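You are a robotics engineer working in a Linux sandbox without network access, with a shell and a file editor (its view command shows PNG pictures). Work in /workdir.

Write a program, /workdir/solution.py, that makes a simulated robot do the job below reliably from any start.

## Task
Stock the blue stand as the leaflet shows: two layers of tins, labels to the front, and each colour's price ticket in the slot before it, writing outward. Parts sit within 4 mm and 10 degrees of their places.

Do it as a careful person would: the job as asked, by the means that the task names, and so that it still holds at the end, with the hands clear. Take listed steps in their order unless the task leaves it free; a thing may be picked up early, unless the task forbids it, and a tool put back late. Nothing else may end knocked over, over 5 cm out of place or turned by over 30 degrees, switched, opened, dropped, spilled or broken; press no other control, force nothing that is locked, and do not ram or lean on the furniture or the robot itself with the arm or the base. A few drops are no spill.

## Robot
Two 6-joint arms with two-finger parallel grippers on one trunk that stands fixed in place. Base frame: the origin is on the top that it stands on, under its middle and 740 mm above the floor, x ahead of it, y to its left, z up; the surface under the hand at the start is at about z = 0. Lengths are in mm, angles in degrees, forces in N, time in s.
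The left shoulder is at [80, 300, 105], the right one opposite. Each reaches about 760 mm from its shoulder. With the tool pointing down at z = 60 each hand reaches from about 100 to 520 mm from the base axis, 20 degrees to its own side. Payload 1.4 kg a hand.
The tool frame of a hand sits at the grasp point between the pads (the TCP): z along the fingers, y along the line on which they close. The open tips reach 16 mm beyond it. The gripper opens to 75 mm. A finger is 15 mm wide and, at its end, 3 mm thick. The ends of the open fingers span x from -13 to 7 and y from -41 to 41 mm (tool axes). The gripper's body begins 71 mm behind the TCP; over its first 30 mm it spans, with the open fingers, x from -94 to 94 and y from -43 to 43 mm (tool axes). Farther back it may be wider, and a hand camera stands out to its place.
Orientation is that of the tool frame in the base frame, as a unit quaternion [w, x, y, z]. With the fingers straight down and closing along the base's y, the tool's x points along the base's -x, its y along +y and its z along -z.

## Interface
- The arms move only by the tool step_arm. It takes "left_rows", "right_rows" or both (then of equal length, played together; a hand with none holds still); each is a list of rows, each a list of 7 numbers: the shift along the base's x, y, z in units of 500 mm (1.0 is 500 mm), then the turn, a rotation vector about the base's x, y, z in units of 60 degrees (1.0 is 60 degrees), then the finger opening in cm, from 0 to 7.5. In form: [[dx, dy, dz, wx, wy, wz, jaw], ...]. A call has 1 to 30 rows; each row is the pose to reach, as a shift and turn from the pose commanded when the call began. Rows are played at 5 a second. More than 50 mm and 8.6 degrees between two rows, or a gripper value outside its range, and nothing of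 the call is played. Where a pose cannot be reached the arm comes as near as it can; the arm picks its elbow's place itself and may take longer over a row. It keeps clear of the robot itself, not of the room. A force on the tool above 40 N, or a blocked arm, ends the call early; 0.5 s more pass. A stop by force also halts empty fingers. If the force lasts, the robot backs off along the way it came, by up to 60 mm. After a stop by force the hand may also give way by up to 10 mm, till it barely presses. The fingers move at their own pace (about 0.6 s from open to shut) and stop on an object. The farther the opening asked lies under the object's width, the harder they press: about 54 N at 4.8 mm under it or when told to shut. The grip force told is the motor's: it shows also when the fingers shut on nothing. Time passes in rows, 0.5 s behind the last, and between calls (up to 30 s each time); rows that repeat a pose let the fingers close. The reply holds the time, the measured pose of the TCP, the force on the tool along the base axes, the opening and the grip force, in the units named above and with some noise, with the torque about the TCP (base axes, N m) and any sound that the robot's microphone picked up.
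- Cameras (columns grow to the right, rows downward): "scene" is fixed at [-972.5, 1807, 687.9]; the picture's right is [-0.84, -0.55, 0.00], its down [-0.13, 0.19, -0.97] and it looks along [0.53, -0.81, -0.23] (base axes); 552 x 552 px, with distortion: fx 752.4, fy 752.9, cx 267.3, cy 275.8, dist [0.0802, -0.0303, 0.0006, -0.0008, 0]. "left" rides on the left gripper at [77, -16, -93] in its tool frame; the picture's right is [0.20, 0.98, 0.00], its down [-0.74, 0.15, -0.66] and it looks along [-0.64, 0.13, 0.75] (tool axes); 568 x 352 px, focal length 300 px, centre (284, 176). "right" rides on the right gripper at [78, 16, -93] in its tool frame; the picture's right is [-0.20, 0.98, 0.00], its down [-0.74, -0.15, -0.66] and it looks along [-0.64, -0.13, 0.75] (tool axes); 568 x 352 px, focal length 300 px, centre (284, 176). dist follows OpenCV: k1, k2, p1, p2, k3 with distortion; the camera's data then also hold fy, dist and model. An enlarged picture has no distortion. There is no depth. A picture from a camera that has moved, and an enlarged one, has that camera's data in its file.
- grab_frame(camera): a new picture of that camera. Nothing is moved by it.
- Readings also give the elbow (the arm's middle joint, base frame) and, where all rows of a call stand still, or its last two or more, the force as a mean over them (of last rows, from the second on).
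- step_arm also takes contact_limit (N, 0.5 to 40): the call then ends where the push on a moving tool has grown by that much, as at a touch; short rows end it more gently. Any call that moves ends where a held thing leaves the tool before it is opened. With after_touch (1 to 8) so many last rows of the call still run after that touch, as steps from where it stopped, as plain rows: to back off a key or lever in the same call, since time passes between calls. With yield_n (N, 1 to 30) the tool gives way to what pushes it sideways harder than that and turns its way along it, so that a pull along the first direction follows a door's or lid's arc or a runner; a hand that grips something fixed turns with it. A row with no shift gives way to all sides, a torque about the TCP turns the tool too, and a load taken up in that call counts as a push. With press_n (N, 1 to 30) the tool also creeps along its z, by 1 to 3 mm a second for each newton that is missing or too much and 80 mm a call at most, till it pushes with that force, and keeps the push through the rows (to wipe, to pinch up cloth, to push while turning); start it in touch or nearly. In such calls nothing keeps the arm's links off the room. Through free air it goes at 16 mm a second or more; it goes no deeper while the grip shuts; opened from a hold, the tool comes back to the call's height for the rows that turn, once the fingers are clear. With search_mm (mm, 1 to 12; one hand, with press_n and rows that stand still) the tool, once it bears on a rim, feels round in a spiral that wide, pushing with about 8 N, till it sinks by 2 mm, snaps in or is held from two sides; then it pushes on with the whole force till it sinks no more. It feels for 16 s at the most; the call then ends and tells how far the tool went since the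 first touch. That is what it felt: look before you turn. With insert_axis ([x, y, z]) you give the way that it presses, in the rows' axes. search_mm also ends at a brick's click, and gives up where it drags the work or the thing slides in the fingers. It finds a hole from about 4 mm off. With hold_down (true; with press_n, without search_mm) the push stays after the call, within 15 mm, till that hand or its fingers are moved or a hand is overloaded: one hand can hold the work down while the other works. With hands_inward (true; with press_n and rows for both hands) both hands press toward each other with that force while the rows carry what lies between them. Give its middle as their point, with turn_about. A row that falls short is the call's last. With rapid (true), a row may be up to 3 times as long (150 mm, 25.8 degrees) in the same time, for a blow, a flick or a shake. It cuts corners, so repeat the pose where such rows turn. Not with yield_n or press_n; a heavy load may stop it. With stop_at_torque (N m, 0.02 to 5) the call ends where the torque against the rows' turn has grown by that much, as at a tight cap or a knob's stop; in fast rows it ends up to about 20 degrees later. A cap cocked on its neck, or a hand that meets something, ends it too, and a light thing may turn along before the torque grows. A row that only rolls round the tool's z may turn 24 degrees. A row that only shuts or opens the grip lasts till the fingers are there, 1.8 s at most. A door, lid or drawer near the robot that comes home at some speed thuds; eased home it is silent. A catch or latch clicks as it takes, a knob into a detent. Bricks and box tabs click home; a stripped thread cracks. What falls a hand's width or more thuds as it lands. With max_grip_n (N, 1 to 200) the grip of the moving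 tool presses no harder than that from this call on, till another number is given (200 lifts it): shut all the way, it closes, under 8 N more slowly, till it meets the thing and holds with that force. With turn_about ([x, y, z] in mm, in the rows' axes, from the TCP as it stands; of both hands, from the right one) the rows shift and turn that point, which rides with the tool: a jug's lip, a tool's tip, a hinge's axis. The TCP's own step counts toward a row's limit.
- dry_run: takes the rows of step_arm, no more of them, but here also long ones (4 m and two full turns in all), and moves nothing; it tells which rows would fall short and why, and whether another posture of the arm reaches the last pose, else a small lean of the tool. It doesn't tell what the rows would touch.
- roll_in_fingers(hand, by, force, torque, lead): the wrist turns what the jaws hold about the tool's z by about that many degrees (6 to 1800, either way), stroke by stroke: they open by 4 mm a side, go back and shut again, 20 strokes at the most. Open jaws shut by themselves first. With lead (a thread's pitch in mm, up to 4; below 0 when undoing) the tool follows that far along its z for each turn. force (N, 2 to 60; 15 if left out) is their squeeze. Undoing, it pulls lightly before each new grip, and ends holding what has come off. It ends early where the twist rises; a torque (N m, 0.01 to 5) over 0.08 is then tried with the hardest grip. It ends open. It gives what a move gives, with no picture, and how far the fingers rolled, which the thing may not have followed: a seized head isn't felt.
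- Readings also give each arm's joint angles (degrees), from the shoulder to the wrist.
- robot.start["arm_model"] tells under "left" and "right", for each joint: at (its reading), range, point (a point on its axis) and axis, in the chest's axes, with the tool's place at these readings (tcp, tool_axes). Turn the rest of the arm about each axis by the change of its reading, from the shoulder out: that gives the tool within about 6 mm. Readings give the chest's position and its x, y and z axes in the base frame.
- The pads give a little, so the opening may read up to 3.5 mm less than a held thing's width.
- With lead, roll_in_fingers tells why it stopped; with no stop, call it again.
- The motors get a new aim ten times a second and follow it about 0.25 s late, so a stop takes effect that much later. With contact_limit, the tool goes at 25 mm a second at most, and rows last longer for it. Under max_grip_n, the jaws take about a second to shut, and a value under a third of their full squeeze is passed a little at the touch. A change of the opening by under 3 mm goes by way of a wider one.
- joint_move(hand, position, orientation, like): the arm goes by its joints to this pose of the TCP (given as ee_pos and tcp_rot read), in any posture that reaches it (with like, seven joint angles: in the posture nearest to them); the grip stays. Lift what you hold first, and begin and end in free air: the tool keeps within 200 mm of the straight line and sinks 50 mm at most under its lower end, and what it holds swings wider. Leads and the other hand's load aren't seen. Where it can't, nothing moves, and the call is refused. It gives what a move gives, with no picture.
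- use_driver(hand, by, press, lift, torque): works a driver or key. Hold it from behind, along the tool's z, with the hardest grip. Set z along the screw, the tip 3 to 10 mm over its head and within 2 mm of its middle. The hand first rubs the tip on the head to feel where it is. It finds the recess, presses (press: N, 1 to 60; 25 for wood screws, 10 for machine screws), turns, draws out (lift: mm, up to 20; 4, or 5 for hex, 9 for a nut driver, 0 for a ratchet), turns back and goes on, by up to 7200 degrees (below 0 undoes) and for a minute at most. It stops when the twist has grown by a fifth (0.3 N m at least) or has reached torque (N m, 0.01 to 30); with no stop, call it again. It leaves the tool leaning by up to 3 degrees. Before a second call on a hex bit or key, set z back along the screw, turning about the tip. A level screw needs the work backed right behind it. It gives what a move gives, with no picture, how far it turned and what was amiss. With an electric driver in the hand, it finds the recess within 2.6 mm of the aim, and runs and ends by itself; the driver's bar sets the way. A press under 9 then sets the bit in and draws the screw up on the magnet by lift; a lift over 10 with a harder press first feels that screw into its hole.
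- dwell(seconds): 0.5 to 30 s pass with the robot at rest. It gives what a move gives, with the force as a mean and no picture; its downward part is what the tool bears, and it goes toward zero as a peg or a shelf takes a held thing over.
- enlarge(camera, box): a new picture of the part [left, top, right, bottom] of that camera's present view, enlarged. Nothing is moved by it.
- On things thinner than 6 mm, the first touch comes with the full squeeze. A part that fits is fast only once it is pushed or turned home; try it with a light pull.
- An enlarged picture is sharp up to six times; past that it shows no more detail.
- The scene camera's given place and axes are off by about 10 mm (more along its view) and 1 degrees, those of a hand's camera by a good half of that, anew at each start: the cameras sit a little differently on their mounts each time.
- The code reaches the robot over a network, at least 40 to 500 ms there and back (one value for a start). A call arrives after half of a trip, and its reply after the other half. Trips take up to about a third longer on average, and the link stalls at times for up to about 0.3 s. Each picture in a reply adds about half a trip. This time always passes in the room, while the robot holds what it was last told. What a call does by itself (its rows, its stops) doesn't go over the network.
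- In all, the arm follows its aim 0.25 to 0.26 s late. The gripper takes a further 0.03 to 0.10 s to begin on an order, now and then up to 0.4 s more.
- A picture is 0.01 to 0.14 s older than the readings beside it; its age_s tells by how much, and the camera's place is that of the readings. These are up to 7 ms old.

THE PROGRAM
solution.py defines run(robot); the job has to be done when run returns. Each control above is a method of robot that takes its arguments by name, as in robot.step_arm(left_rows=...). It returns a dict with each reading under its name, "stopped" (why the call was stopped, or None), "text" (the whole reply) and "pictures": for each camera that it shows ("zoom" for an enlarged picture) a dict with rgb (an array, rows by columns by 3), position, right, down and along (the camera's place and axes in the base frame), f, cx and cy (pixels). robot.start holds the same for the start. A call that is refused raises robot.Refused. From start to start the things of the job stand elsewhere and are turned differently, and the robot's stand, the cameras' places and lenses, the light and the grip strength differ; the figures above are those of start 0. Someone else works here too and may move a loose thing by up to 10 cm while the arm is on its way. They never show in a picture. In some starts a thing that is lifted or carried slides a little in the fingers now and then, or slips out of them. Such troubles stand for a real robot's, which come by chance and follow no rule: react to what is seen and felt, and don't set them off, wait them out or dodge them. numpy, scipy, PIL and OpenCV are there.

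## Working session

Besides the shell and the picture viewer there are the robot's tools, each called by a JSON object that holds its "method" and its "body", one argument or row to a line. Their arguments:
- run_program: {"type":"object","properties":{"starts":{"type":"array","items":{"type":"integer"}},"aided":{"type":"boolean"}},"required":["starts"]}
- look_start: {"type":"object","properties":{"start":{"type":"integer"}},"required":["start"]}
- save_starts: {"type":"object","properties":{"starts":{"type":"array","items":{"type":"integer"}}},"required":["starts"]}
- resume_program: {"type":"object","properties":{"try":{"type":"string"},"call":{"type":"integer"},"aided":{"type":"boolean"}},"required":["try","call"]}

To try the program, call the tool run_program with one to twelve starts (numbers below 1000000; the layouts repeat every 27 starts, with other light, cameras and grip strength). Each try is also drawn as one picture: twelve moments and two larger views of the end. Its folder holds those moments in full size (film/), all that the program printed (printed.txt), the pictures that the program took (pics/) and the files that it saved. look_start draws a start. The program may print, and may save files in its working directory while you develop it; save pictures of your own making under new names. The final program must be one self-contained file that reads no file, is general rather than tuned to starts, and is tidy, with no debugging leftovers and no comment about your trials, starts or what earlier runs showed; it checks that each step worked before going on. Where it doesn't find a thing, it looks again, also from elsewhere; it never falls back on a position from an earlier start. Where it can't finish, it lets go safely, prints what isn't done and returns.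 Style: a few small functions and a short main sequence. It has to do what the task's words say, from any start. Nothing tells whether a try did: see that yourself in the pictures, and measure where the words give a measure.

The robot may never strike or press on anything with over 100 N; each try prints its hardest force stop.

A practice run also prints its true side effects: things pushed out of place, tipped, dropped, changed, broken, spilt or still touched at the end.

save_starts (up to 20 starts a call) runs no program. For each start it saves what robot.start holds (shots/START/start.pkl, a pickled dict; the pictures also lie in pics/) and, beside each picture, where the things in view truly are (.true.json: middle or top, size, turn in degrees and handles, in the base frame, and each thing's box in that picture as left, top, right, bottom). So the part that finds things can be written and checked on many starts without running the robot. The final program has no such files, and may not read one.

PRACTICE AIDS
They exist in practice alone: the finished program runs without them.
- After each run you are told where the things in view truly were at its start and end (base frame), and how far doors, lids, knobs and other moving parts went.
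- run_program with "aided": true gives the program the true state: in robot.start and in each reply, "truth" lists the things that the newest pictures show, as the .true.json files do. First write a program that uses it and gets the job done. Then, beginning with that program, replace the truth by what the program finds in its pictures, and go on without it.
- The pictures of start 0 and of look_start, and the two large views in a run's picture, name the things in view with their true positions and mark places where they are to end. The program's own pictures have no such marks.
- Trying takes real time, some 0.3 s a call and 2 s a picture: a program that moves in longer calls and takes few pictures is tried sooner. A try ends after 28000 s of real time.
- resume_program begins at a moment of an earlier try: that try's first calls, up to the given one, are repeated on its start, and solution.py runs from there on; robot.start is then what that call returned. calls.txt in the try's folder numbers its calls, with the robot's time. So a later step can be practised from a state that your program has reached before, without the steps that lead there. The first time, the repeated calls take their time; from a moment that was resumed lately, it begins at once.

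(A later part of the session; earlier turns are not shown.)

```bash
cd /workdir && cat src/c_things.py src/d_arm.py
```

```text
# ---------------------------------------------------------------- tins and tickets (the front of each faces its -x)

COLOURS = 'green', 'red', 'yellow', 'orange'  # from left to right, as on the leaflet
TINTS = np.array([(-.75, 1.1, -.35), (1, -.6, -.4), (.4, .6, -1), (1, -.5, -.5)])
TIN_HALF, TIN_RADIUS, LABEL_RADIUS, LABEL_HALF, TRAY = 43.75, 26.5, 26.2, 40.1, 4
LEVELS = np.array([TRAY, FLOOR, FLOOR + 2 * TIN_HALF]) + TIN_HALF  # of a tin's middle: tray, first and second layer
AROUND = np.arange(0, 360, 5) * DEG
PULL_TURNS, PULL_Z = np.array([-1.2, -.6, 0, .6]), 41.5  # of each kind's ring pull against its label
PULL_SIDE = [(13.7, 2), (12.4, 6), (9.3, 8.6), (4.4, 9.1), (-3, 8.7), (-10.5, 7.3), (-19.5, 3.9), (-21.4, 0)]
PULL = outline(np.array([(x, s * y, PULL_Z) for s in (1, -1) for x, y in PULL_SIDE[::s]]), 3)


def kinds(rgb, palette):
    """For each colour the kind that it belongs to, or -1. A palette has hues, their widths, least saturations and values."""
    hue, saturation, value = cv2.cvtColor(rgb.reshape(1, -1, 3), cv2.COLOR_RGB2HSV)[0].T
    off = abs((hue[:, None] - palette[0] + 180) % 360 - 180)
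    _, width, pale, dark = np.array(palette)[:, off.argmin(1)]
    return np.where((off.min(1) < width) & (saturation > pale) & (value > dark), off.argmin(1), -1).reshape(rgb.shape[:-1])


def wall(azimuth, z, radius=LABEL_RADIUS):
    azimuth, z = np.broadcast_arrays(azimuth, z)
    return np.stack([-radius * np.cos(azimuth), -radius * np.sin(azimuth), z], -1)


def ring(azimuths, z, radius=LABEL_RADIUS):
    return np.c_[wall(azimuths, z, radius), wall(azimuths + np.pi / 2, 0, 1)]


def seam(azimuth, zs):
    return np.c_[wall(azimuth, zs), np.tile([0, 0, 1], (len(zs), 1))]


def field(*corners):
    """The outline of a pale field on a label, from corners given by the way round the tin and the height."""
    round_, z, _, onward, up, _ = outline(np.c_[corners, np.zeros(len(corners))], 2.5).T
    azimuths = round_ / LABEL_RADIUS
    return np.c_[wall(azimuths, z), wall(azimuths + np.pi / 2, up, onward)]


def oblong(left, right, low, high):
    return field((left, high), (right, high), (right, low), (left, low))


PANELS = np.vstack([oblong(-70.7, -40, -18, 32), oblong(41.9, 70, -18, 4.2)])
TITLE, DISC = oblong(-25.6, 25.6, 19.7, 34.7), field(*np.c_[np.sin(AROUND[::2]), np.cos(AROUND[::2])] * 15.8 - (0, 4))


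def facing(points, eye):
    """The cosine at which points on a tin's wall are seen."""
    return ((eye - points) * points * [1, 1, 0]).sum(-1) / norm(eye - points) / LABEL_RADIUS


def on_stand(T):
    return abs(T[0, 3]) < 60 and abs(T[1, 3]) < WALL_Y


def yaw(T):
    return np.arctan2(T[1, 0], T[0, 0])


def grips(depth, tilts, azimuths):
    """Tool poses in a thing's frame, by tilt and azimuth."""
    return shift(z=depth) @ grip(np.array(azimuths) * DEG, np.array(tilts)[:, None] * DEG)


class Thing:
    """A tin or a ticket, as it is or as it shall be."""

    def __init__(self, kind, T):
        self.kind, self.pose, self.tries = kind, T, 0

    def __str__(self):
        return '%s %s at y %d, z %d' % (COLOURS[self.kind], type(self).__name__.lower(), *self.pose[1:3, 3])

    def solids(self):
        return placed(self.pose, [self.SOLID])

    def like(self, other):
        return type(self) is type(other) and self.kind == other.kind

    def near(self, T, mm, degrees=180):
        off = to_vector(inv(T) @ self.pose)
        return norm(off[:2]) < mm and abs(off[2]) < max(mm, 4) and norm(off[3:]) <= degrees * DEG

    def sits(self, goal):
        """Whether it is at the goal; the more tries that has cost, the more of the tolerance may be used."""
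        return self.like(goal) and self.near(goal.pose, *np.multiply(self.TOLERANCE, min(.62 + .03 * goal.tries, .92)))

    def fit(self, picture, prior, covariance, blockers, least=25):
        """Find the pose near the prior one; tells whether the picture bears it out."""
        def edges_at(M):
            edges = self.edges(picture, M)
            return edges[picture.unhidden(apply(M, edges[:, :3]), blockers, 2)]
        M = inv(picture.camera) @ prior
        if len(edges_at(M)) < least:
            return False
        M, _, good = refine(picture, seek(picture, M, edges_at, covariance), edges_at, M, covariance, (4, 3, 2))
        if good.sum() > least and good.mean() > .5:
            self.pose = picture.camera @ M
            return True
        return False


class Tin(Thing):
    SOLID = hull([wall(AROUND[::6], z, 27.5) for z in (-TIN_HALF, TIN_HALF)])
    SKIN, FOOT = wall(*grid(AROUND[::9], [-TIN_HALF, 0, TIN_HALF]).T, 27.5), shift(z=-TIN_HALF)
    GRIPS = grips(TIN_HALF - 22, [-50, -30, -15, 0, 10, 20, 28, 36, 50], np.arange(0, 360, 10))
    GRIP_COSTS = np.array([8, 2.5, 1.2, .6, .2, 0, .4, 1.2, 8])[:, None]
    COUNT, TURNS, WIDTH, OPENING, TOLERANCE = 4, 36, 53, 75, (4, 10)
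    PALETTE = [150, 2, 46, 27], [30] * 4, [.25, .55, .62, .62], [25] * 4
    RESTING, HELD = spread(3, 3, 1, .5, .5, 4), spread(2, 2, 3, 2, 2, 3)  # how far off it may be
    AREA, SLANT = grid(np.arange(-170, 200, 40), np.outer([1, -1], np.arange(270, 490, 40)).ravel(), [91]), (0, 0, .55)

    def at_rest(self):
        """The nearest pose in which it stands upright."""
        x, y, z = self.pose[:3, 3]
        return shift(x, y, LEVELS[1 + (z > 100)] if on_stand(self.pose) else LEVELS[0]) @ turn(2, yaw(self.pose))

    def way_out(self, T, solids):
        """Shifts that lead from resting at T into free air: on the stand forward first, and off a lone neighbour."""
        if not on_stand(T):
            return np.array([(0, 0, 6), (0, 0, 35), (0, 0, 70), (0, 0, 105)])
        left, right = distance(solids, T[:3, 3] + [(0, 38, -30), (0, -38, -30)]) < 0
        aside = 10 * (int(right) - int(left))
        if T[2, 3] < 100:
            return np.array([(0, 0, 6), (-22, aside, 9), (-22, aside, 55), (-22, aside, 102)])
        return np.array([(0, 0, 5), (-22, aside, 9), (-48, aside, 14), (-72, aside, 25)])

    def edges(self, picture, M):
        eye, tint = inv(M)[:3, 3], TINTS[self.kind]
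        rims = [ring(AROUND, s * (TIN_HALF - .55), TIN_RADIUS) for s in (1, -1)]
        plain = [rim[(facing(rim[:, :3], eye) < 0) == (s * eye[2] > TIN_HALF)] for rim, s in zip(rims, (1, -1))]
        if norm(eye[:2]) > .3 * norm(eye):
            middle, half = np.arctan2(-eye[1], -eye[0]), np.arccos(LABEL_RADIUS / norm(eye[:2]))
            plain += [seam(middle + s * half, np.arange(-38, 39, 3)) for s in (1, -1)]
        label = tinted(np.vstack([ring(AROUND, -LABEL_HALF), ring(AROUND, LABEL_HALF) * [1, 1, 1, -1, -1, -1], PANELS,
                                  TITLE if self.kind < 2 else DISC]), tint)
        pull = (PULL.reshape(-1, 3) @ turn(2, PULL_TURNS[self.kind])[:3, :3].T).reshape(-1, 6)
        over_rim = pull[:, :3] + (eye - pull[:, :3]) * (TIN_HALF - PULL_Z) / max(eye[2] - PULL_Z, .1)
        return np.vstack([tinted(np.vstack(plain), 0), label[facing(label[:, :3], eye) > .25],
                          tinted(pull[norm(over_rim[:, :2]) < 24], (0, .3, .7))])

    def gripped(self, hold):
        """The pads bring the tin to their middle."""
        return hold @ shift(y=inv(hold)[1, 3])

    def read(self, picture, blockers):
        """The tin that stands here: its kind from the label's colour, its turn from the ring pull. None if unclear."""
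        M = inv(picture.camera) @ self.pose
        points = wall(*grid(AROUND, np.arange(0, 39, 4)).T)
        points = apply(M, points[facing(points, inv(M)[:3, 3]) > .25])
        points = points[picture.unhidden(points, blockers, 2)]
        if len(points) < 30 or picture.unhidden(apply(M, PULL[:, :3]), blockers).mean() < .85:
            return None
        votes = np.bincount(kinds(sample(picture.rgb, picture.pixels(points)), self.PALETTE) + 1, minlength=5)[1:]
        match = match_pull(picture, M)
        if votes.max() < max(.15 * len(points), .75 * votes.sum()) or match.max() < .35:
            return None
        tin = Tin(votes.argmax(), self.pose @ turn(2, AROUND[match.argmax()] - PULL_TURNS[votes.argmax()]))
        return tin if tin.fit(picture, tin.pose, spread(2, 2, 2, .4, .4, 3), blockers) else None


def find_lids(picture, z):
    """Where round lids show at this height: a ring filter on the picture's plan view."""
    camera, ahead = picture.camera[:3, 3], picture.camera[:3, 2]
    if camera[2] < z + 40:
        return []
    corner = camera[:2] + ahead[:2] * min((camera[2] - z) / max(-ahead[2], .1), 250) - 240
    points = apply(inv(picture.camera), grid(corner[0] + np.arange(480), corner[1] + np.arange(480), [z])).reshape(480, 480, 3)
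    coarse = points[2::4, 2::4]
    shown = np.kron(picture.unhidden(coarse, picture.hand) & (norm(coarse) < min(2.4 * (camera[2] - z), 450)), np.ones((4, 4)))
    down, right = np.gradient(cv2.GaussianBlur(np.log(sample(picture.rgb, picture.pixels(points)) + 25), (0, 0), .7), axis=(0, 1))
    grain = ((down + 1j * right) ** 2).sum(-1)
    offsets = np.arange(-29, 30)[:, None] + 1j * np.arange(-29, 30)
    hoop = np.clip(2.2 - abs(abs(offsets) - 26), 0, 1)
    cover = fftconvolve(shown, hoop, 'same') / hoop.sum()
    score = fftconvolve(grain / (abs(grain) + .004) * shown, hoop * np.exp(-2j * np.angle(offsets)), 'same').real
    score *= (cover > .7) / np.maximum(cover, .7) / hoop.sum()
    return [shift(*(corner + at), z - TIN_HALF) for at in np.argwhere((score == maximum_filter(score, 41)) & (score > .4))]


def detail(image):
    return cv2.GaussianBlur(image, (0, 0), 1) - cv2.GaussianBlur(image, (0, 0), 5)


def match_pull(picture, M):
    """How well the lid matches a ring pull turned by each of the angles AROUND."""
    drawn = np.zeros((91, 91), np.float32)
    cv2.fillPoly(drawn, [np.rint(45 + 2 * PULL[:, 1::-1]).astype(np.int32)], 1)
    cv2.circle(drawn, (45, 54), 13, 0, -1)
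    cv2.circle(drawn, (45, 21), 6, 0, -1)
    span = np.arange(-26.5, 27, .5)
    lid = sample(picture.rgb[..., 2], picture.pixels(apply(M, grid(span, span, [PULL_Z]))).reshape(len(span), len(span), 2))
    lid, drawn = np.tanh(8 * detail(np.log(lid + 20))), detail(drawn)
    turned = [cv2.warpAffine(drawn, cv2.getRotationMatrix2D((45, 45), angle / DEG, 1), (91, 91)) for angle in AROUND]
    return np.array([cv2.matchTemplate(lid, one, cv2.TM_CCORR).max() for one in turned]) / abs(drawn).sum()


class Ticket(Thing):
    CORNERS = prism([(-1.5, -23), (1.5, -23), (1.5, 23), (-1.5, 23)], -33, 33)
    SOLID, EDGES = hull(CORNERS), wires(CORNERS, 1.2)
    SKIN, FOOT = grid([0], [-33, 0, 33], [-23, 0, 23]), shift(z=-23)
    TILTS = np.r_[-40:0:10, 0:50:5]
    GRIPS = np.vstack(shift(y=np.array([0, -23, 23])[:, None, None]) @ grips(15, TILTS, [-90, 90]) @ shift(z=-10))
    GRIP_COSTS = np.add.outer([0, 1, 1], ((TILTS - 10) / 22) ** 2).reshape(-1, 1)
    COUNT, TURNS, WIDTH, OPENING, TOLERANCE = 1, 1, 3, 18, (8, 22)  # in its slot, it is free to lean
    PALETTE = [172, -2, 48, 29], [20, 14, 10, 9], [.25, .45, .55, .62], [35, 45, 60, 90]
    RESTING, HELD = spread(2, 2.5, 1, 1, 3, 2), spread(1, 2, 2, 3, 1, 1)
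    AREA, SLANT = grid(np.arange(-230, -80, 35), np.arange(-210, 211, 35), [45]), (.4, 0, .45)
    LEVEL, LEAN = 29, -5 * DEG  # it goes into a slot leaning forward, which keeps the hand off the tins

    def at_rest(self):
        x, y, _ = apply(self.pose, [(0, 0, -15)])[0]
        z, lean = (self.LEVEL + 2, self.LEAN) if abs(x - SLOT_X) < 8 else (self.LEVEL, 0)
        return shift(x, y, z - 15) @ turn(1, lean) @ turn(2, yaw(self.pose)) @ shift(z=15)

    def way_out(self, T, solids):
        across = np.clip(-100 - T[0, 3], -25, 45)
        return np.array([(5 * T[0, 2], 0, 17), (5 * T[0, 2], 0, 21), (.3 * across, 0, 60), (across, 0, 105)])

    def edges(self, picture, M):
        edges = self.EDGES[apply(picture.camera @ M, self.EDGES[:, :3])[:, 2] > RAIL_TOP + 3]
        return silhouette(picture, M, [self.SOLID], edges, TINTS[self.kind])

    def gripped(self, hold):
        """The pads lay the ticket flat between them."""
        across = np.sign(hold[0, 1]) * np.eye(3)[0]
        down = hold[:3, 2] * [0, 1, 1] / norm(hold[1:3, 2])
        return pose(np.c_[np.cross(across, down), across, down], hold[:3, 3] * [0, 1, 1])

    def read(self, picture, blockers):
        """This ticket, fitted and with its written face as its front. None if unclear."""
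        if not self.fit(picture, self.pose, spread(6, 6, .7, .5, 1.5, 25), blockers, 50):
            return None
        M = inv(picture.camera) @ self.pose
        eye, face = inv(M)[:3, 3], apply(M, grid([0], np.arange(-26, 27), np.arange(-2, 18)))
        colours = sample(picture.rgb, picture.pixels(face))
        ink = np.log(colours.sum(1) + 20).std()
        if (abs(eye[0]) < .3 * norm(eye) or not picture.unhidden(face, blockers, 3).all() or .11 < ink < .16
                or (kinds(colours, self.PALETTE) == self.kind).mean() < .4):
            return None
        return Ticket(self.kind, self.pose @ turn(2, np.pi * ((eye[0] > 0) == (ink > .14))))


def find_tickets(picture):
    """A ticket for each patch of a ticket's colour, not yet checked."""
    colours, found = kinds(cv2.GaussianBlur(picture.rgb, (0, 0), 1), Ticket.PALETTE), []
    for kind in range(4):
        mask = cv2.morphologyEx(np.uint8(colours == kind), cv2.MORPH_OPEN, np.ones((3, 3)))
        _, _, sizes, middles = cv2.connectedComponentsWithStats(cv2.morphologyEx(mask, cv2.MORPH_CLOSE, np.ones((5, 5))))
        for area, ray in zip(sizes[1:, 4], picture.rays(middles[1:]) @ picture.camera[:3, :3].T):
            depth = (picture.camera[2, 3] - Ticket.LEVEL - 8) / max(-ray[2], .01)
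            x, y, _ = picture.camera[:3, 3] + depth * ray
            if -330 < x < SLOT_X + 15 and abs(y) < 310 and depth < 380 and 200 < area * (depth / picture.f) ** 2 < 4000:
                found.append(Ticket(kind, shift(x, y, Ticket.LEVEL)))
    return found


# ---------------------------------------------------------------- an arm: its calibration, its shape and its moves

class Trouble(Exception):
    pass


# What is calibrated: the arm's base in the world (6), joint offsets (6), the camera's seat (6),
# how the joints give under the hand's weight (6), and a tin's weight as a share of the hand's (1).
USUAL = np.r_[np.zeros(18), np.array([0, 1.7, 1.3, 2.3, 5.7, 2]) * DEG / 1000, .25]
DOUBT = np.r_[40, 80, 1.5, np.array([.5, .6, 4, .1, .8, .8, 3, 3, 3]) * DEG, 6, 6, 6, np.full(3, .6 * DEG),
              np.array([.1, 1.5, 1.5, 3, 3, 3]) * DEG / 1000, .15]
WOBBLE = spread(.7, .7, .7, .2, .2, .2)  # of the camera, about its calibrated pose
PLAY = np.array([.13, .25, .16, .23, .31, .15]) * DEG  # by which friction keeps each joint behind its aim
SAG = np.array([0, 1.2, 1.45, 7.7, 7, 9]) * DEG / 1000  # of each joint per mm of a tin's lever
PARKED = np.array([0, -35, 67, 58, 0, 0]) * DEG

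FINGER = [(x, r, z, r) for z, r, xs in ((13, 2.5, (-8, 2)), (0, 3, (-14, 4)), (-15, 4, (-20, 5)), (-30, 6, (-28, -10, 5)),
                                        (-48, 8, (-45, -20, 4)), (-68, 11, (-78, -50, -22, 5))) for x in xs]
HAND = [(x, y, -78, 12) for x in (-84, -44, -5) for y in (-30, 30)] + [
    (-44, 0, -105, 31), (-44, 0, -138, 31), (-44, 0, -170, 32), (-81, 0, -98, 17), (85, -18, -103, 19), (35, -9, -120, 10)]
FOREARM = np.array([(0, 0, 0, 55), (0, 0, 85, 45), (0, 0, 170, 45)])
JOINT_BOX = np.array([(0, 0, 0, 50), (-67, -12, 52, 30), (-67, 12, 52, 30)]
                     + [(x, y, z, 14) for x in (-54, -81) for y, z in ((-16, 76), (-9, 87), (0, 90), (9, 87), (16, 76))])


def levers(frames, point):
    """The lever of a weight at this point of the tool about each joint."""
    at = apply(frames[-1], [point])[..., 0, :]
    return np.stack([(np.cross(at - F[..., :3, 3], [0, 0, -1]) * F[..., :3, axis]).sum(-1)
                     for F, (_, axis) in zip(frames, CHAIN)], -1)


def wobble(M):
    """The camera's wobble as a covariance of the pose M of what it sees."""
    carry = to_vector(inv(M) @ from_vector(np.eye(6) * 1e-5) @ M).T * 1e5
    return carry @ WOBBLE @ carry.T


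class Arm:
    """Angles and poses are the true ones, in the world's frame, unless they are called readings or aims."""

    def __init__(self, robot, name):
        self.robot, self.name, self.side = robot, name, 1 if name == 'left' else -1
        self.nominal = shift(60, 300 * self.side, 105)
        self.held, self.hold, self.origin = None, None, None  # the thing, the tool's pose in its frame, where it stood
        self.jaw, self.opening, self.way_out = 75, 75, []
        self.sights, self.params, self.covariance, self.touch_up = [], USUAL, np.eye(len(USUAL)), np.eye(4)
        self.read(robot.start)
        self.aim = self.reading
        self.seat = inv(links(self.nominal, self.reading)[-1]) @ camera_pose(robot.start['pictures'][name])
        self.develop(robot.start['pictures'][name])

    def read(self, reply):
        w, *axis = reply[self.name + '_tcp_rot']
        self.reading = joints(self.nominal, pose(Rotation.from_quat(axis + [w]).as_matrix(), reply[self.name + '_ee_pos']))
        self.gap = reply[self.name + '_finger_gap']

    @property
    def load(self):
        return float(isinstance(self.held, Tin))

    @property
    def base(self):
        return self.touch_up @ self.base_for(self.params)

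    @property
    def mount(self):
        return self.seat @ from_vector(self.params[12:18])

    @property
    def angles(self):
        return self.reading + self.error(self.reading + self.params[6:12], self.load, self.params)

    @property
    def tool(self):
        return links(self.base, self.angles)[-1]

    @property
    def parked(self):
        return abs(self.angles - PARKED).max() < 8 * DEG

    def base_for(self, params):
        return from_vector(params[..., :6]) @ shift(-305, 50) @ self.nominal

    def error(self, angles, load, params):
        """How far the joints truly are beyond their readings."""
        frames = links(self.nominal, angles)
        weight = levers(frames, (-44, 0, -110)) + params[..., 24:] * load * levers(frames, (0, 0, 20))
        return params[..., 6:12] + params[..., 18:24] * weight

    def misfit(self, readings, loads, Ms):
        """How the stand's expected poses differ from the seen ones, and the derivatives by the parameters."""
        params = self.params + np.vstack([0 * DOUBT, np.diag(DOUBT) * 1e-4])[:, None]
        angles = readings + self.error(readings + params[..., 6:12], loads, params)
        cameras = links(self.base_for(params), angles)[-1] @ self.seat @ from_vector(params[..., 12:18])
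        off = to_vector(inv(cameras @ Ms))
        return off[0], (off[1:] - off[0]).transpose(1, 2, 0) * 1e4

    def calibrate(self):
        readings, loads, Ms, weights = map(np.array, zip(*self.sights))
        for _ in range(3 if len(Ms) < 20 else 1):
            off, J = self.misfit(readings, loads, Ms)
            trust = weights / (1 + off[:, None] @ weights @ off[..., None] / 20)
            self.covariance = np.linalg.inv(np.eye(len(USUAL)) + (J.transpose(0, 2, 1) @ trust @ J).sum(0))
            slope = (self.params - USUAL) / DOUBT + (off[:, None] @ trust @ J).sum(0)[0]
            self.params = self.params - self.covariance @ slope * DOUBT

    def develop(self, data):
        self.picture = Picture(data, self.tool @ self.mount, placed(inv(self.mount), self.hand_solids()))
        return self.picture

    def snap(self, things):
        """A picture. Where it shows the stand, that improves the calibration and sets the arm right hereabouts."""
        self.touch_up = np.eye(4)
        picture = self.develop(self.robot.grab_frame(camera=self.name)['pictures'][self.name])
        M = inv(picture.camera)
        J = self.misfit(self.reading[None], self.load, M)[1][0]
        doubt = J @ self.covariance @ J.T + wobble(M)
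        M, information, good = fit_stand(picture, doubt, blockers(picture, things))
        if good.sum() > 40 and good.mean() > .55:
            weight = np.linalg.inv(4 * np.linalg.inv(information + 1e-3 * np.linalg.inv(doubt)) + wobble(M))
            self.sights.append((self.reading, [self.load], M, weight))
            self.calibrate()
            self.touch_up = inv(self.tool @ self.mount @ M)
            picture.camera = inv(M)
        return picture

    def hand_solids(self):
        finger = np.vstack([box((-11, 0, 15), (5, 3, 16)), box((-80, 0, -80), (10, 20, -64))]) + [0, self.gap / 2, 0]
        return [hull(finger), hull(finger * [1, -1, 1]), block((-90, -60, -105), (0, 60, -72))]

    def spheres(self, angles, gap, carried=np.zeros((0, 3))):
        """Middles and radii of spheres that cover the arm from the elbow on, with what it carries."""
        frames, finger = links(self.base, angles), np.array(FINGER) + [0, gap / 2, 0, 0]
        hand = np.vstack([finger, finger * [1, -1, 1, 1], np.array(HAND) * [1, self.side, 1, 1]])
        parts = (frames[2], FOREARM), (frames[3], JOINT_BOX), (frames[-1], hand)
        middles = [apply(F, part[:, :3]) for F, part in parts] + [apply(frames[-1], carried)]
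        return np.concatenate(middles, -2), np.r_[FOREARM[:, 3], JOINT_BOX[:, 3], hand[:, 3], np.zeros(carried.shape[-2])]

    def margin(self, angles):
        return np.minimum(margin(angles), margin(angles - self.params[6:12]))

    def reach(self, T, pivot=None):
        """Angles for tool poses. Those out of reach lean outward about the pivot as little as will do."""
        pivot = (T[..., :3, 3] if pivot is None else pivot)[..., None, :]
        frame = pose(np.eye(3), pivot) @ turn(2, yaw(self.base) + joints(self.base, T)[..., :1])
        angles = joints(self.base, frame @ turn(1, -np.arange(0, 43, 3) * DEG) @ inv(frame) @ T[..., None, :, :])
        first = np.minimum(self.margin(angles), 2.5).argmax(-1)
        return np.take_along_axis(angles, first[..., None, None], -2)[..., 0, :]

    def play(self, aims, **options):
        start, T = links(self.nominal, self.aim)[-1], links(self.nominal, aims)[-1]
        rows = np.c_[(T - start)[:, :3, 3] / 500, to_vector(T @ inv(start))[:, 3:] / (60 * DEG), [self.jaw / 10] * len(T)]
        try:
            reply = self.robot.step_arm(**{self.name + '_rows': rows.tolist()}, **options)
        except self.robot.Refused as refusal:
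            raise Trouble(refusal)
        self.read(reply)
        self.aim = self.reading if reply['stopped'] else aims[-1]
        if self.held and ('left the tool' in (reply['stopped'] or '') or self.gap < self.held.WIDTH / 3):
            self.held.pose, self.held = self.origin, None
            raise Trouble('it slipped out of the fingers')
        if self.held:
            self.held.pose = self.tool @ inv(self.hold)
        if reply['stopped']:
            raise Trouble(reply['stopped'])

    def follow(self, path, pace=28, touching=False):
        """Go through these angles, easing in and out and leading each joint by its play and its sag."""
        path = np.vstack([self.angles, path])
        path = np.vstack([np.linspace(a, b, 8, endpoint=False) for a, b in zip(path, path[1:])] + [path[-1]])
        tools = links(self.base, path)[-1]
        steps = to_vector(inv(tools[:-1]) @ tools[1:])
        arc = np.r_[0, np.cumsum(np.maximum(norm(steps[:, :3]), 330 * norm(steps[:, 3:])) + 1e-9)]
        calls = int(arc[-1] / pace / 28) + 1
        share = np.linspace(0, 1, int(arc[-1] / pace / calls) + 3)
        for call in range(calls):
            along = arc[-1] * (call + share ** 2 * (3 - 2 * share)) / calls
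            angles = np.transpose([np.interp(along, arc, column) for column in path.T])
            lead = PLAY * np.tanh(np.diff(angles, axis=0) / (.004 * DEG))
            load = self.load * (1 - touching * along[1:, None] / arc[-1])
            lead -= SAG * load * levers(links(self.nominal, angles[1:]), (0, 0, 20))
            self.play(angles[1:] - self.error(angles[1:], self.load, self.params) + lead)
            if not touching:
                self.aim = self.reading + lead[-1] + np.clip((self.aim - self.reading - lead[-1]) / 2, -.1 * DEG, .1 * DEG)

    def move(self, T, pace, touching=False):
        self.follow(joints(self.base, T), pace, touching)

    def settle(self, T, within):
        """Bring the TCP this near to a place that it has been sent to."""
        for _ in range(3):
            miss = norm((self.tool - T)[:3, 3])
            if miss > 8:
                raise Trouble('something is in the way')
            if miss > within:
                self.move(T, 4)

    def withdraw(self):
        """Follow the way out from the last place of work, from the present height on."""
        higher = [angles for angles in self.way_out if links(self.base, angles)[-1][2, 3] > self.tool[2, 3] + 2]
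        if higher:
            self.follow(higher, 13)
        self.way_out = []

    def set_jaw(self, opening):
        if opening != self.jaw:
            self.jaw = opening
            self.play(self.aim[None])


def blockers(picture, things, but=None):
    """What may hide something in the picture, in the camera's frame."""
    near = [t for t in things if t is not but and norm(t.pose[:3, 3] - picture.camera[:3, 3]) < 600]
    return picture.hand + placed(inv(picture.camera), [solid for thing in near for solid in thing.solids()])
```

```bash
cd /workdir && cat src/e_plan.py
```

```text
# ---------------------------------------------------------------- keeping clear of the room, and planning

FAR = 2000
ROOM = [block((-FAR, -FAR, -FAR), (FAR, FAR, 2)),  # the table, its side and back walls, the next display and its leaflet
        block((-FAR, -FAR, 0), (FAR, -509, FAR)), block((385, -FAR, 0), (FAR, FAR, FAR)),
        block((-180, 528, 0), (FAR, FAR, 150)), block((125, 590, 0), (FAR, FAR, 380)),
        hull(prism([(115, 0), (115, 95), (270, 355), (410, 355), (410, 0)], -225, 225)),  # the leaflet, the rack, the stand
        block((-260, -240, 0), (75, 240, 21)), block((60, -240, 0), (75, 240, 97))] + BLUE_SOLIDS[4:]
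GOODS = block((-FAR, -FAR, 0), (FAR, FAR, 93))  # free moves stay above all that may stand on the table
UNSEEN = [block((-FAR, -FAR, 0), (FAR, FAR, 130)), block((-FAR, -FAR, 0), (FAR, -410, FAR)),
          block((80, -FAR, 0), (FAR, FAR, 320)), block((-FAR, 500, 0), (FAR, FAR, FAR))]  # till the stand is found
POST = hull(prism([(60, 0), (45, 100), (-170, 800), (-280, 800), (-60, 0)], -50, 50))
PARKED_ARM = [hull([wall(AROUND[::6], z, 60) for z in (-105, 45)]), block((-60, -65, 280), (270, 65, 530)),
              hull(prism([(50, 0), (20, 430), (-80, 430), (-190, 200), (-40, -40)], -55, 55))]


def obstacles(arm, things, but=None):
    """The room, the things, the camera post, this arm's foot and the other arm, parked."""
    robot = placed(arm.nominal, PARKED_ARM[:1]) + placed(shift(y=-600 * arm.side) @ arm.nominal, PARKED_ARM) + [POST]
    return (ROOM + placed(arm.base @ inv(arm.nominal), robot) + ([] if arm.sights else UNSEEN)
            + [solid for thing in things if thing is not but and thing is not arm.held for solid in thing.solids()])


def clearance(arm, angles, solids, gap, *carried):
    middles, radii = arm.spheres(angles, gap, *carried)
    return distance(solids, middles) - radii


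def route(arm, goal, solids):
    """A clear path to the goal angles: straight if that will do, else a curve bent by two control points."""
    carried = [apply(inv(arm.hold), arm.held.SKIN)] if arm.held else []
    share = np.linspace(0, 1, 26)[:, None]
    straight, gap = arm.angles + share * (goal - arm.angles), max(arm.gap, arm.jaw)
    first, last = clearance(arm, straight[[0, -1]], solids, gap, *carried).min(-1)
    needed = np.minimum(np.minimum(first + 60 * share, last + 60 * (1 - share)) - 1, 22)[:, 0]
    bends, scatter = np.zeros((1, 2, 6)), np.array([12, 16, 16, 20, 20, 25]) * DEG
    for _ in range(9):
        paths = straight + 3 * share * (1 - share) * ((1 - share) * bends[:, :1] + share * bends[:, 1:])
        short = np.maximum(needed - clearance(arm, paths, solids, gap, *carried).min(-1),
                           3 * (min(2, *arm.margin(straight[[0, -1]])) - arm.margin(paths))).clip(0)
        order = np.argsort(short.sum(1) + short.max(1) * 5 + 20 * norm(bends).sum(1))
        if short[order[0]].max() < 3:
            return paths[order[0]]
        best = bends[order[:5]]
        scatter = scatter if len(bends) == 1 else .55 * scatter + .45 * best.std(0)
        bends = np.r_[best[:1], best.mean(0) + scatter * RNG.normal(size=(50, 2, 6))]
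    return None


def travel(arm, goal, things):
    """Go to the goal angles through free air, if need be by way of a high posture."""
    solids = obstacles(arm, things) + [GOODS]
    for high in [None] + [np.r_[swing, -25 * DEG, 80 * DEG, 80 * DEG, 0, goal[5]] for swing in (arm.angles[0], goal[0])]:
        path = None if high is None else route(arm, high, solids)
        if path is not None:
            arm.follow(path)
        path = route(arm, goal, solids)
        if path is not None:
            return arm.follow(path)
    raise Trouble('there is no clear way')


def best_view(arm, targets, weights, things, taken, far, slant=Tin.SLANT):
    """Angles, unlike those taken, from which the camera sees most of the weighted targets; and which it sees.
    It is to be no farther from them than far, and off them along each axis by the share that slant gives."""
    angles = RNG.uniform([-80, -55, 30, 110, -45, -108], [80, 50, 135, 190, 45, 108], (4000, 6)) * DEG
    angles[:, 3] -= angles[:, 1] + angles[:, 2]
    tools = links(arm.base, angles)[-1]
    usable = (arm.margin(angles) > 4) & (tools[:, 2, 3] > 130)
    angles, cameras = angles[usable], tools[usable] @ arm.mount
    points = apply(inv(cameras), targets)
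    seen = (norm(points) < far) & (abs(cameras[:, None, :3, 3] - targets) >= norm(points)[..., None] * slant).all(-1)
    seen &= arm.picture.inside(arm.picture.pixels(points), 30)
    seen[seen] = arm.picture.unhidden(points[seen], placed(inv(arm.mount), arm.hand_solids()), 20)
    score = seen @ weights * np.prod([1 - np.exp(-2 * norm(angles - one) ** 2) for one in taken], 0)
    order = np.argsort(-score)[:400]
    clear = clearance(arm, angles[order], obstacles(arm, things) + [GOODS], arm.gap).min(-1) > 28
    return angles[order[clear.argmax()]] if clear.any() else PARKED, seen[order[clear.argmax()]]


def ways(arm, thing, T, holds, solids):
    """For a thing at rest at T with the tool at holds in its frame: the angles along which the
    open hand leaves it, and those along which the hand takes it away. Both begin at the grasp."""
    tools = T @ holds
    rise = np.array([0, 15, 38, max(55, 125 - T[2, 3] - thing.GRIPS[0, 0, 2, 3])])
    back = tools[..., None, :2, 2] * np.array([[0], [0], [0], [-rise[-1]]])
    shifts = np.vstack([[0, 0, 0], thing.way_out(T, solids)])
    foot = T[..., None, :3, 3] + shifts - [0, 0, 30]
    return (arm.reach(shift(back[..., 0], back[..., 1], rise) @ tools[..., None, :, :]),
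            arm.reach(shift(*shifts.T) @ tools[..., None, :, :], foot))


def grip_costs(arm, thing, T, holds, solids, spare):
    """How awkward it is to take or leave the thing at T with each hold; infinite where it cannot be done."""
    costs = np.full(holds.shape[:-2], np.inf)
    near = arm.margin(joints(arm.base, shift(z=np.array([-3, 9])) @ (T @ holds)[..., None, :, :])).min(-1)
    able = near > spare / 2
    if able.any():
        empty, laden = ways(arm, thing, T, holds[able], solids)
        room = clearance(arm, empty[:, [0, 2, 3]], solids, thing.OPENING).min((1, 2))
        laden_room = clearance(arm, laden[:, 1:], solids, thing.WIDTH, apply(inv(holds[able]), thing.SKIN)[:, None])
        laden_room[..., -len(thing.SKIN):] += 12
        room = np.minimum(room, laden_room.min((1, 2)))
        fit = (room > spare) & (arm.margin(np.concatenate([empty, laden], 1)).min(1) > spare / 2)
        costs[able] = np.where(fit, 6 * np.exp(-room.clip(0) / 5) + 3 * np.exp(-near[able] / 4), np.inf)
    return costs


class Plan:
    """The cheapest way to bring a thing to its place, if need be by setting it down at spots and taking it anew."""

    def __init__(self, arms, thing, place, spots, things, spare):
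        self.arms, self.thing, self.things, self.spots, self.spare = arms, thing, things, [place] + spots, spare
        tables = np.array([[self.costs(arm, T, thing.GRIPS, spare) for T in self.spots] for arm in arms])
        tables = np.stack([np.roll(tables, -k, -1) for k in range(thing.TURNS)], 2)  # arm, spot, turn, tilt, azimuth
        self.to_go = np.full(tables.shape[1:3], np.inf)
        for _ in range(4):
            self.to_go[0, 0] = 0
            self.held_costs = 4 + thing.GRIP_COSTS + (tables + self.to_go[..., None, None]).min((1, 2))
            self.to_go = (tables + self.held_costs[:, None, None]).min((0, 3, 4))
        self.to_go[0, 0] = 0

    def costs(self, arm, T, holds, spare):
        return grip_costs(arm, self.thing, T, holds, obstacles(arm, self.things, self.thing), spare)

    def taking(self):
        """The whole cost, and the arm and hold with which to take the thing where it is."""
        costs = self.held_costs + [self.costs(arm, self.thing.at_rest(), self.thing.GRIPS, self.spare) for arm in self.arms]
        costs += RNG.uniform(0, .05, costs.shape)
        arm, tilt, azimuth = np.unravel_index(costs.argmin(), costs.shape)
        return costs.min(), self.arms[arm], self.thing.GRIPS[tilt, azimuth]

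    def leaving(self, arm):
        """Where to set the thing down, as the arm holds it now."""
        turns = turn(2, np.arange(self.thing.TURNS) * 2 * np.pi / self.thing.TURNS)
        for spare in min(self.spare, 1.5) - 1, -3:
            costs = np.minimum(self.to_go, 99) + [self.costs(arm, T, turns @ arm.hold, spare) for T in self.spots]
            if np.isfinite(costs.min()):
                spot, k = np.unravel_index(costs.argmin(), costs.shape)
                return self.spots[spot] @ turns[k]
        raise Trouble('there is nowhere to set it down')
```

```bash
cd /workdir && cat src/f_job.py; cat dev/hooks.py; cat dev/mk.sh
```

```text
# ---------------------------------------------------------------- knowing where things are

class Scene:
    """The arms, the things that they have seen, and hints where a thing that is still missing may be."""

    def __init__(self, robot):
        self.arms, self.things, self.hints = [Arm(robot, name) for name in ('left', 'right')], [], []
        self.vacated = []  # where tins have stood on the trays

    def go(self, arm, angles, jaw=None):
        """Move one arm; the other is parked first."""
        for other in self.arms:
            if other is not arm and not other.parked:
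                travel(other, PARKED, self.things)
        arm.set_jaw(arm.jaw if jaw is None else jaw)
        travel(arm, angles, self.things)

    def discover(self, picture, levels):
        """Add the things in the picture that are not known yet: tins at these levels, and tickets."""
        lids = [Tin(None, T) for z in levels for T in find_lids(picture, z + TIN_HALF)
                if on_stand(T) == (z > LEVELS[0]) and abs(T[1, 3]) < 530]
        lids = [lid for lid in lids if not any(t.near(lid.pose, 12) for t in self.things)]
        patches = [patch for patch in find_tickets(picture) if not any(t.near(patch.pose, 45) for t in self.things)]
        for guess in lids + patches:
            thing = guess.read(picture, blockers(picture, self.things + lids, guess))
            if thing:
                self.things[:] = [t for t in self.things if not t.near(thing.pose, 40)] + [thing]
            else:
                self.hints.append((guess, 30))

    def get_bearings(self, arm):
        """Calibrate an arm by looking at the stand from various sides."""
        targets, taken = grid([-80, -20, 60], np.linspace(-260, 260, 11), [20]), []
        weights = np.ones(len(targets))
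        while len(arm.sights) < 9:
            if len(taken) == 25:
                raise Trouble('the stand is not to be found')
            angles, seen = best_view(arm, targets, weights, self.things, taken, 520)
            taken.append(angles)
            weights[seen] *= .4
            self.go(arm, angles, 8)
            picture = arm.snap(self.things)
            if len(arm.sights) > 4:
                self.discover(picture, LEVELS[:1])

    def search(self, shape, views):
        """Look round till all things of this shape are known."""
        targets, weights, taken = shape.AREA, np.ones(len(shape.AREA)), {arm: [] for arm in self.arms}
        for view in range(views):
            known = [t for t in self.things if isinstance(t, shape)]
            if np.bincount([t.kind for t in known], minlength=4).min() >= shape.COUNT:
                return
            for guess, radius in self.hints:
                if isinstance(guess, shape):
                    more = guess.pose[:3, 3] + np.c_[RNG.uniform(-radius, radius, (8, 2)), [shape.SKIN[:, 2].max()] * 8]
                    targets, weights = np.vstack([targets, more]), np.r_[weights, [.8 ** view] * 8]
            self.hints = [hint for hint in self.hints if not isinstance(hint[0], shape)]
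            weights = weights * [all(norm(target[:2] - t.pose[:2, 3]) > 45 for t in known) for target in targets]
            options = [(arm, *best_view(arm, targets, weights, self.things, taken[arm], 320 - 4 * view, shape.SLANT))
                       for arm in self.arms]
            arm, angles, seen = max(options, key=lambda option: option[2] @ weights * (.35 if option[0].parked else 1))
            taken[arm].append(angles)
            weights[seen] *= .35
            self.go(arm, angles, 8)
            self.discover(arm.snap(self.things), LEVELS)

    def measure(self, picture, thing, least=25):
        return thing.fit(picture, thing.at_rest(), thing.RESTING, blockers(picture, self.things, thing), least)

    def view(self, arm, things, taken):
        """Bring the camera to where it sees the first of these things well, and as many of the others as it can."""
        tops = [apply(t.pose, t.SKIN[t.SKIN[:, 2] >= 0]) for t in things]
        weights = np.concatenate([np.full(len(top), (1 if k else 5) / len(top)) for k, top in enumerate(tops)])
        taken.append(best_view(arm, np.vstack(tops), weights, self.things, taken, 240)[0])
        self.go(arm, taken[-1])

    def locate(self, arm, thing):
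        """Measure where a resting thing is: from here, else from elsewhere. One that is not there is forgotten."""
        taken = []
        while True:
            picture = arm.snap(self.things)
            found = self.measure(picture, thing)
            self.discover(picture, LEVELS[abs(LEVELS - thing.pose[2, 3]) < 10])
            if found or thing not in self.things:
                return picture
            if len(taken) == 2:
                self.things.remove(thing)
                self.hints.append((thing, 100))
                return picture
            self.view(arm, [thing], taken)

    def inspect(self, goals):
        """Measure anew what stands at these goals."""
        left = sorted([t for t in self.things if any(t.sits(goal) for goal in goals)], key=lambda t: t.pose[1, 3])
        while left:
            arm = min(self.arms, key=lambda arm: norm((arm.base - left[0].pose)[:3, 3]))
            self.view(arm, left, [])
            picture = self.locate(arm, left.pop(0))
            left = [t for t in left if t in self.things
                    and not (t.near(picture.camera, 260) and self.measure(picture, t, 60))]


# ---------------------------------------------------------------- handling things

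class Job(Scene):
    def attempt(self, step, *arguments):
        """Do a step; if it goes wrong, get the hands into free air."""
        try:
            step(*arguments)
        except Trouble as trouble:
            print('%s: %s' % (step.__name__, trouble))
            for arm in self.arms:
                with suppress(Trouble):
                    arm.set_jaw(arm.jaw or (0 if arm.held else arm.opening))
                    arm.withdraw()

    def survey(self):
        """Find all that is not on the stand anew."""
        self.things[:] = [t for t in self.things if t.pose[0, 3] > -85 and abs(t.pose[1, 3]) < WALL_Y]
        for shape in Ticket, Tin:
            self.attempt(self.search, shape, 24)

    def take(self, arm, thing, hold):
        """Look again from just above the thing; if all is as planned, grip it and lift it clear."""
        before, count = thing.at_rest(), len(self.things)
        self.go(arm, ways(arm, thing, before, hold, obstacles(arm, self.things, thing))[0][-1], thing.OPENING)
        there = arm.tool
        self.locate(arm, thing)
        T = thing.at_rest()
        if (thing not in self.things or len(self.things) != count or norm((arm.tool - there)[:3, 3]) > 15
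                or not type(thing)(thing.kind, T).near(before, 7, 10)):
            return
        arm.way_out, laden = ways(arm, thing, T, hold, obstacles(arm, self.things, thing))
        arm.follow(arm.way_out[-2::-1], 10)
        arm.settle(T @ hold, 1.8)
        arm.opening, arm.origin = thing.OPENING, T
        arm.set_jaw(0)
        if abs(arm.gap - thing.WIDTH) > min(4, .6 * thing.WIDTH):
            raise Trouble('the grip missed')
        arm.held, arm.hold, arm.way_out = thing, thing.gripped(inv(T) @ arm.tool), laden
        self.vacated += [T] * (isinstance(thing, Tin) and not on_stand(T))
        arm.withdraw()

    def check_hold(self, arm):
        """See how the held thing lies in the fingers."""
        picture, thing = arm.snap(self.things), arm.held
        for doubt in thing.HELD, 14 * thing.HELD:
            if thing.fit(picture, arm.tool @ inv(arm.hold), doubt, blockers(picture, self.things, thing)):
                arm.hold = inv(thing.pose) @ arm.tool
                return
        thing.pose = arm.tool @ inv(arm.hold)

    def leave(self, arm, plan):
        """Set the held thing down where the plan says, let go, and see where it and its neighbours came to rest."""
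        thing, solids, T = arm.held, obstacles(arm, self.things), None
        for _ in range(4):
            earlier, T = T, plan.leaving(arm)
            if earlier is not None and np.allclose(earlier, T):
                break
            self.go(arm, ways(arm, thing, T, arm.hold, solids)[1][-1])
            self.check_hold(arm)
        shifts, arm.way_out = shift(*thing.way_out(T, solids).T), ways(arm, thing, T, arm.hold, solids)[1]
        arm.follow(arm.way_out[-2:1:-1], 12)
        arm.settle(shifts[1] @ T @ arm.hold, 2.5)
        self.check_hold(arm)
        (insert if isinstance(thing, Ticket) else set_down)(arm, T, shifts[0])
        arm.way_out, arm.held, thing.pose = ways(arm, thing, T, arm.hold, solids)[0], None, T
        arm.set_jaw(thing.OPENING)
        arm.withdraw()
        picture = self.locate(arm, thing)
        for other in self.things:
            if other is not thing and other.near(T, 70):
                self.measure(picture, other, 60)

    def free(self, spots, but):
        return [T for T in spots if not any(t is not but and t.near(T, 50) for t in self.things)]

    def choose(self, goal, goals, spare):
        """The plan, the arm and the hold for the loose thing that is best brought to the goal; None if none can be."""
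        loose = [t for t in self.things if t.like(goal) and not any(t.sits(other) for other in goals)
                 and not (on_stand(t.pose) and t.pose[2, 3] < goal.pose[2, 3] - 40)]
        places = [other.pose for other in goals if type(other) is type(goal) and other.kind != goal.kind]
        options = []
        for thing in [t for t in loose if any(t.near(T, 30) for T in places + [goal.pose])] or loose:
            vacated = sorted([T for T in self.vacated if T[1, 3] * thing.pose[1, 3] > 0 and isinstance(goal, Tin)],
                             key=lambda T: abs(T[1, 3]))
            spots = self.free(places + [thing.at_rest()], thing) + self.free(vacated, thing)[:1]
            plan = Plan(self.arms, thing, goal.pose, spots, self.things, spare)
            cost, arm, hold = plan.taking()
            if np.isfinite(cost):
                options.append((cost - (goal.pose[2, 3] < 100) * abs((thing.pose - goal.pose)[1, 3]) / 20, plan, arm, hold))
        return min(options, key=lambda option: option[0])[1:] if options else None

    def advance(self, goal, goals):
        """Move a thing once: to the goal, or to a spot from where it gets there. Failing that, put the goal off."""
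        if sum(t.like(goal) for t in self.things) < goal.COUNT:
            self.attempt(self.search, type(goal), 12)
            if not self.missing([goal]):
                return
        choice = next(filter(None, (self.choose(goal, goals, spare) for spare in (4, 1.5, 0)[:goal.tries + 1])), None)
        if not choice:
            goals.insert(goals.index(self.missing(goals)[:2][-1]), goals.pop(goals.index(goal)))
            if goal.tries > 1:
                self.survey()
            return
        plan, arm, hold = choice
        self.attempt(self.take, arm, plan.thing, hold)
        for _ in range(5):
            if arm.held:
                self.attempt(self.leave, arm, plan)
        if arm.held:
            raise Trouble('the %s cannot be set down' % arm.held)

    def missing(self, goals):
        return [goal for goal in goals if not any(t.sits(goal) for t in self.things)]

    def fill(self, goals):
        """Fill the goals in their order."""
        while self.missing(goals):
            goal = self.missing(goals)[0]
            if goal.tries == 14:
                raise Trouble('the %s cannot be placed' % goal)
            goal.tries += 1
            self.advance(goal, goals)

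    def complete(self, goals):
        self.fill(goals)
        self.attempt(self.inspect, goals)
        self.fill(goals)

    def rest(self):
        """Put back what is still in a hand, and park the arms."""
        for arm in self.arms:
            if arm.held:
                self.attempt(self.leave, arm, Plan(self.arms, arm.held, arm.origin, [], self.things, 0))
        for arm in self.arms * 2:
            if not arm.parked:
                self.attempt(travel, arm, PARKED, self.things)


def foot_miss(arm, T):
    return ((arm.held.pose - T) @ arm.held.FOOT)[:3, 3]


def set_down(arm, T, above):
    """Lower the held tin onto its place; if it lands beside it, lift it and allow for that."""
    allowance = np.zeros(3)
    for _ in range(4):
        arm.move(shift(*allowance) @ above @ T @ arm.hold, 5)
        arm.move(shift(*allowance - (0, 0, 1)) @ T @ arm.hold, 2.5, touching=True)
        miss = foot_miss(arm, T)
        if miss[2] > 4:
            raise Trouble('the tin does not get down')
        if norm(miss[:2]) < 1:
            return
        allowance[:2] -= .6 * miss[:2].clip(-2.5, 2.5)


def insert(arm, T, above):
    """Try the held ticket's foot in the slot; once it sinks, push it home."""
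    allowance = np.zeros(3)
    for _ in range(8):
        arm.move(shift(*allowance) @ above @ T @ arm.hold, 4)
        arm.move(shift(*allowance - (0, 0, 11)) @ above @ T @ arm.hold, 2, touching=True)
        miss = foot_miss(arm, above @ T)
        if miss[2] < -8.3:
            arm.move(shift(z=-3) @ T @ arm.hold, 3, touching=True)
            if foot_miss(arm, T)[2] < 2.5:
                return
        allowance[:2] = RNG.normal(0, .5, 2) + .5 * (allowance - miss)[:2]
    raise Trouble('the ticket does not go into its slot')


def wake(arm):
    """From wherever the hand is: up, a little inward, and into the parked posture."""
    swing, raised = arm.angles[0], shift(z=30) @ arm.tool
    higher = shift(*(raised[:3, 3] + (-25 * np.cos(swing), -25 * np.sin(swing), 60))) @ grip(swing, 25 * DEG)
    arm.follow([joints(arm.base, raised), joints(arm.base, higher), np.r_[swing, np.array([-25, 85, 80, 0, 0]) * DEG]])
    arm.follow(PARKED)


def farthest_first(goals, arms):
    """The places that only one arm reaches come first; those between the arms serve for handing over till then."""
    middle = np.mean([arm.base[1, 3] for arm in arms]).clip(-60, 60)
    return sorted(goals, key=lambda goal: -abs(goal.pose[1, 3] - middle))


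def tightest_first(goals, arms, things):
    """The ticket nearest to an arm's foot comes first, while the other slots are free for gripping it anew."""
    gaps = [[norm((t.pose - arm.base)[:2, 3]) for t in things if t.like(goal) for arm in arms] for goal in goals]
    return [goals[k] for k in np.argsort([min(gap, default=FAR) for gap in gaps])]


def run(robot):
    job = Job(robot)
    lower, upper = ([Tin(k // 2, shift(0, (3.5 - k) * PITCH, z)) for k in range(8)] for z in LEVELS[1:])
    tickets = [Ticket(k, Ticket(k, shift(SLOT_X, y, Ticket.LEVEL)).at_rest()) for k, y in enumerate(SLOT_YS)]
    try:
        for arm in job.arms:
            wake(arm)
        for arm in job.arms:
            job.get_bearings(arm)
        for shape in Ticket, Tin:
            job.attempt(job.search, shape, 24)
        job.complete(farthest_first(lower, job.arms))
        job.complete(farthest_first(upper, job.arms))
        job.complete(tightest_first(tickets, job.arms, job.things) + upper)
    except Trouble as trouble:
        print('stopped:', trouble)
    job.rest()
    for goal in job.missing(lower + upper + tickets):
        print('not done:', goal)


# ---- development hooks
import pickle, time, traceback
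np.set_printoptions(precision=1, suppress=True, linewidth=200)
LOG, NOW = [], dict(t=0, n=0, truth=None, job=None, q=(0, 0))
class Spy:
    def __init__(s, robot): s.r, s.start, s.Refused = robot, robot.start, robot.Refused
    def __getattr__(s, name):
        def call(**k):
            NOW['n'] += 1; o = getattr(s.r, name)(**k); NOW['t'] = o.get('t', NOW['t'])
            if name == 'grab_frame':
                t = o.get('truth'); NOW['truth'] = t['things'] if isinstance(t, dict) else t
            else: NOW['o'] = {a: b for a, b in o.items() if a not in ('pictures', 'truth')}
            if o.get('stopped'): say('STOP', o['stopped'])
            return o
        return call
SAY = open('say.txt', 'w')
def say(*a): _print('%4d %3d' % (NOW['t'], NOW['n']), *a, flush=True, file=SAY)
_print = print
def print(*a): say('PRINT', *a); _print(*a)
def brief(T): return '(%.1f %.1f %.1f y%.1f t%.1f)' % (*T[:3, 3], yaw(T) / DEG, np.arccos(min(T[2, 2], 1)) / DEG)
def wrap(cls, name):
    def deco(g):
        f = getattr(cls, name); setattr(cls, name, lambda *a, **k: g(f, *a, **k))
    return deco
_refine, _foot_miss = refine, foot_miss
def refine(*a):
    r = _refine(*a); NOW['q'] = int(r[2].sum()), round(float(r[2].mean()), 2); return r
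def foot_miss(arm, T):
    r = _foot_miss(arm, T); say('      miss', r, 'F', NOW['o'][arm.name + '_ft_force']); return r
@wrap(Scene, '__init__')
def _(f, s, robot): f(s, robot); NOW['job'] = s
@wrap(Arm, 'snap')
def _(f, s, things):
    n = len(s.sights); p = f(s, things); p.n = NOW['n']
    LOG.append(dict(e='snap', n=NOW['n'], t=NOW['t'], arm=s.name, reading=s.reading, params=s.params, camera=p.camera, tool=s.tool, mount=s.mount, seat=s.seat, gap=s.gap, sight=s.sights[-1] if len(s.sights) > n else None,
                    touch=s.touch_up, held=s.held and s.held.kind, hold=s.hold, truth=NOW['truth'], things=[(type(t).__name__, t.kind, t.pose) for t in things]))
    return p
@wrap(Arm, 'play')
def _(f, s, aims, **k):
    before = s.reading, s.aim
    try: return f(s, aims, **k)
    finally: LOG.append(dict(e='play', n=NOW['n'], arm=s.name, before=before, aims=aims, reading=s.reading, load=s.load, o=NOW.get('o'), tool=s.tool))
@wrap(Arm, 'settle')
def _(f, s, T, within):
    a = (s.tool - T)[:3, 3]
    try: f(s, T, within)
    finally: LOG.append(dict(e='settle', n=NOW['n'], before=a, after=(s.tool - T)[:3, 3], held=bool(s.held)))
@wrap(Thing, 'fit')
def _(f, s, picture, prior, cov, bl, least=25):
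    NOW['q'] = 0, 0; r = f(s, picture, prior, cov, bl, least); s.q = NOW['q']
    LOG.append(dict(e='fit', n=picture.n, shape=type(s).__name__, kind=s.kind, prior=prior, pose=s.pose, ok=r, q=s.q, held=any(a.held is s for a in NOW['job'].arms), cov=cov, least=least))
    return r
@wrap(Job, 'take')
def _(f, s, arm, thing, hold):
    b = thing.pose
    try: f(s, arm, thing, hold)
    finally: say('take', arm.name[0], type(thing).__name__, COLOURS[thing.kind], brief(b), 'tilt %.0f' % (np.arcsin(-hold[2, 0]) / DEG), bool(arm.held), 'gap', arm.gap)
@wrap(Job, 'check_hold')
def _(f, s, arm):
    b = arm.hold; f(s, arm); say('   hold', to_vector(b @ inv(arm.hold)) / np.repeat([1, DEG], 3), arm.held.q, 'touch', (arm.tool - inv(arm.touch_up) @ arm.tool)[:3, 3])
@wrap(Job, 'leave')
def _(f, s, arm, plan):
    t = arm.held; f(s, arm, plan); say('   left at', brief(t.pose), t.q, 'OK' if t.sits(type(t)(t.kind, plan.spots[0])) else 'MISS' if t.near(plan.spots[0], 12, 25) else 'relay', '' if t in s.things else 'LOST')
def counts(s): return [[sum(bool(isinstance(t, c) and t.kind == k) for t in s.things) for k in range(4)] for c in (Tin, Ticket)]
@wrap(Scene, 'get_bearings')
def _(f, s, arm):
    f(s, arm); say('bearings', arm.name, counts(s), arm.base[:3, 3], arm.params[7:12] / DEG, arm.params[12:15])
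@wrap(Scene, 'search')
def _(f, s, shape, views):
    n = sum(e['e'] == 'snap' for e in LOG); f(s, shape, views); say('search', shape.__name__, sum(e['e'] == 'snap' for e in LOG) - n, 'views', counts(s))
@wrap(Scene, 'inspect')
def _(f, s, goals):
    n = sum(e['e'] == 'snap' for e in LOG); f(s, goals); say('inspect', sum(e['e'] == 'snap' for e in LOG) - n, 'views', [[round(float(norm((t.pose - g.pose)[:2, 3])), 1) for t in s.things if t.near(g.pose, 15)] for g in goals])
for _n, _c in (('take', Job), ('leave', Job), ('search', Scene), ('inspect', Scene)): getattr(_c, _n).__name__ = _n
_run = run
def run(robot):
    try: _run(Spy(robot))
    except Exception: say(traceback.format_exc()[-1500:]); _print(traceback.format_exc(limit=-1)[-150:])
    say('cpu %.0f' % time.process_time()); pickle.dump(LOG, open('log.pkl', 'wb'))
cd /workdir; cat src/[a-z]_*.py > solution.py; [ "$1" = final ] || cat "$@" dev/hooks.py >> solution.py; python3 -m py_compile solution.py; rm -rf __pycache__; wc -l solution.py
```

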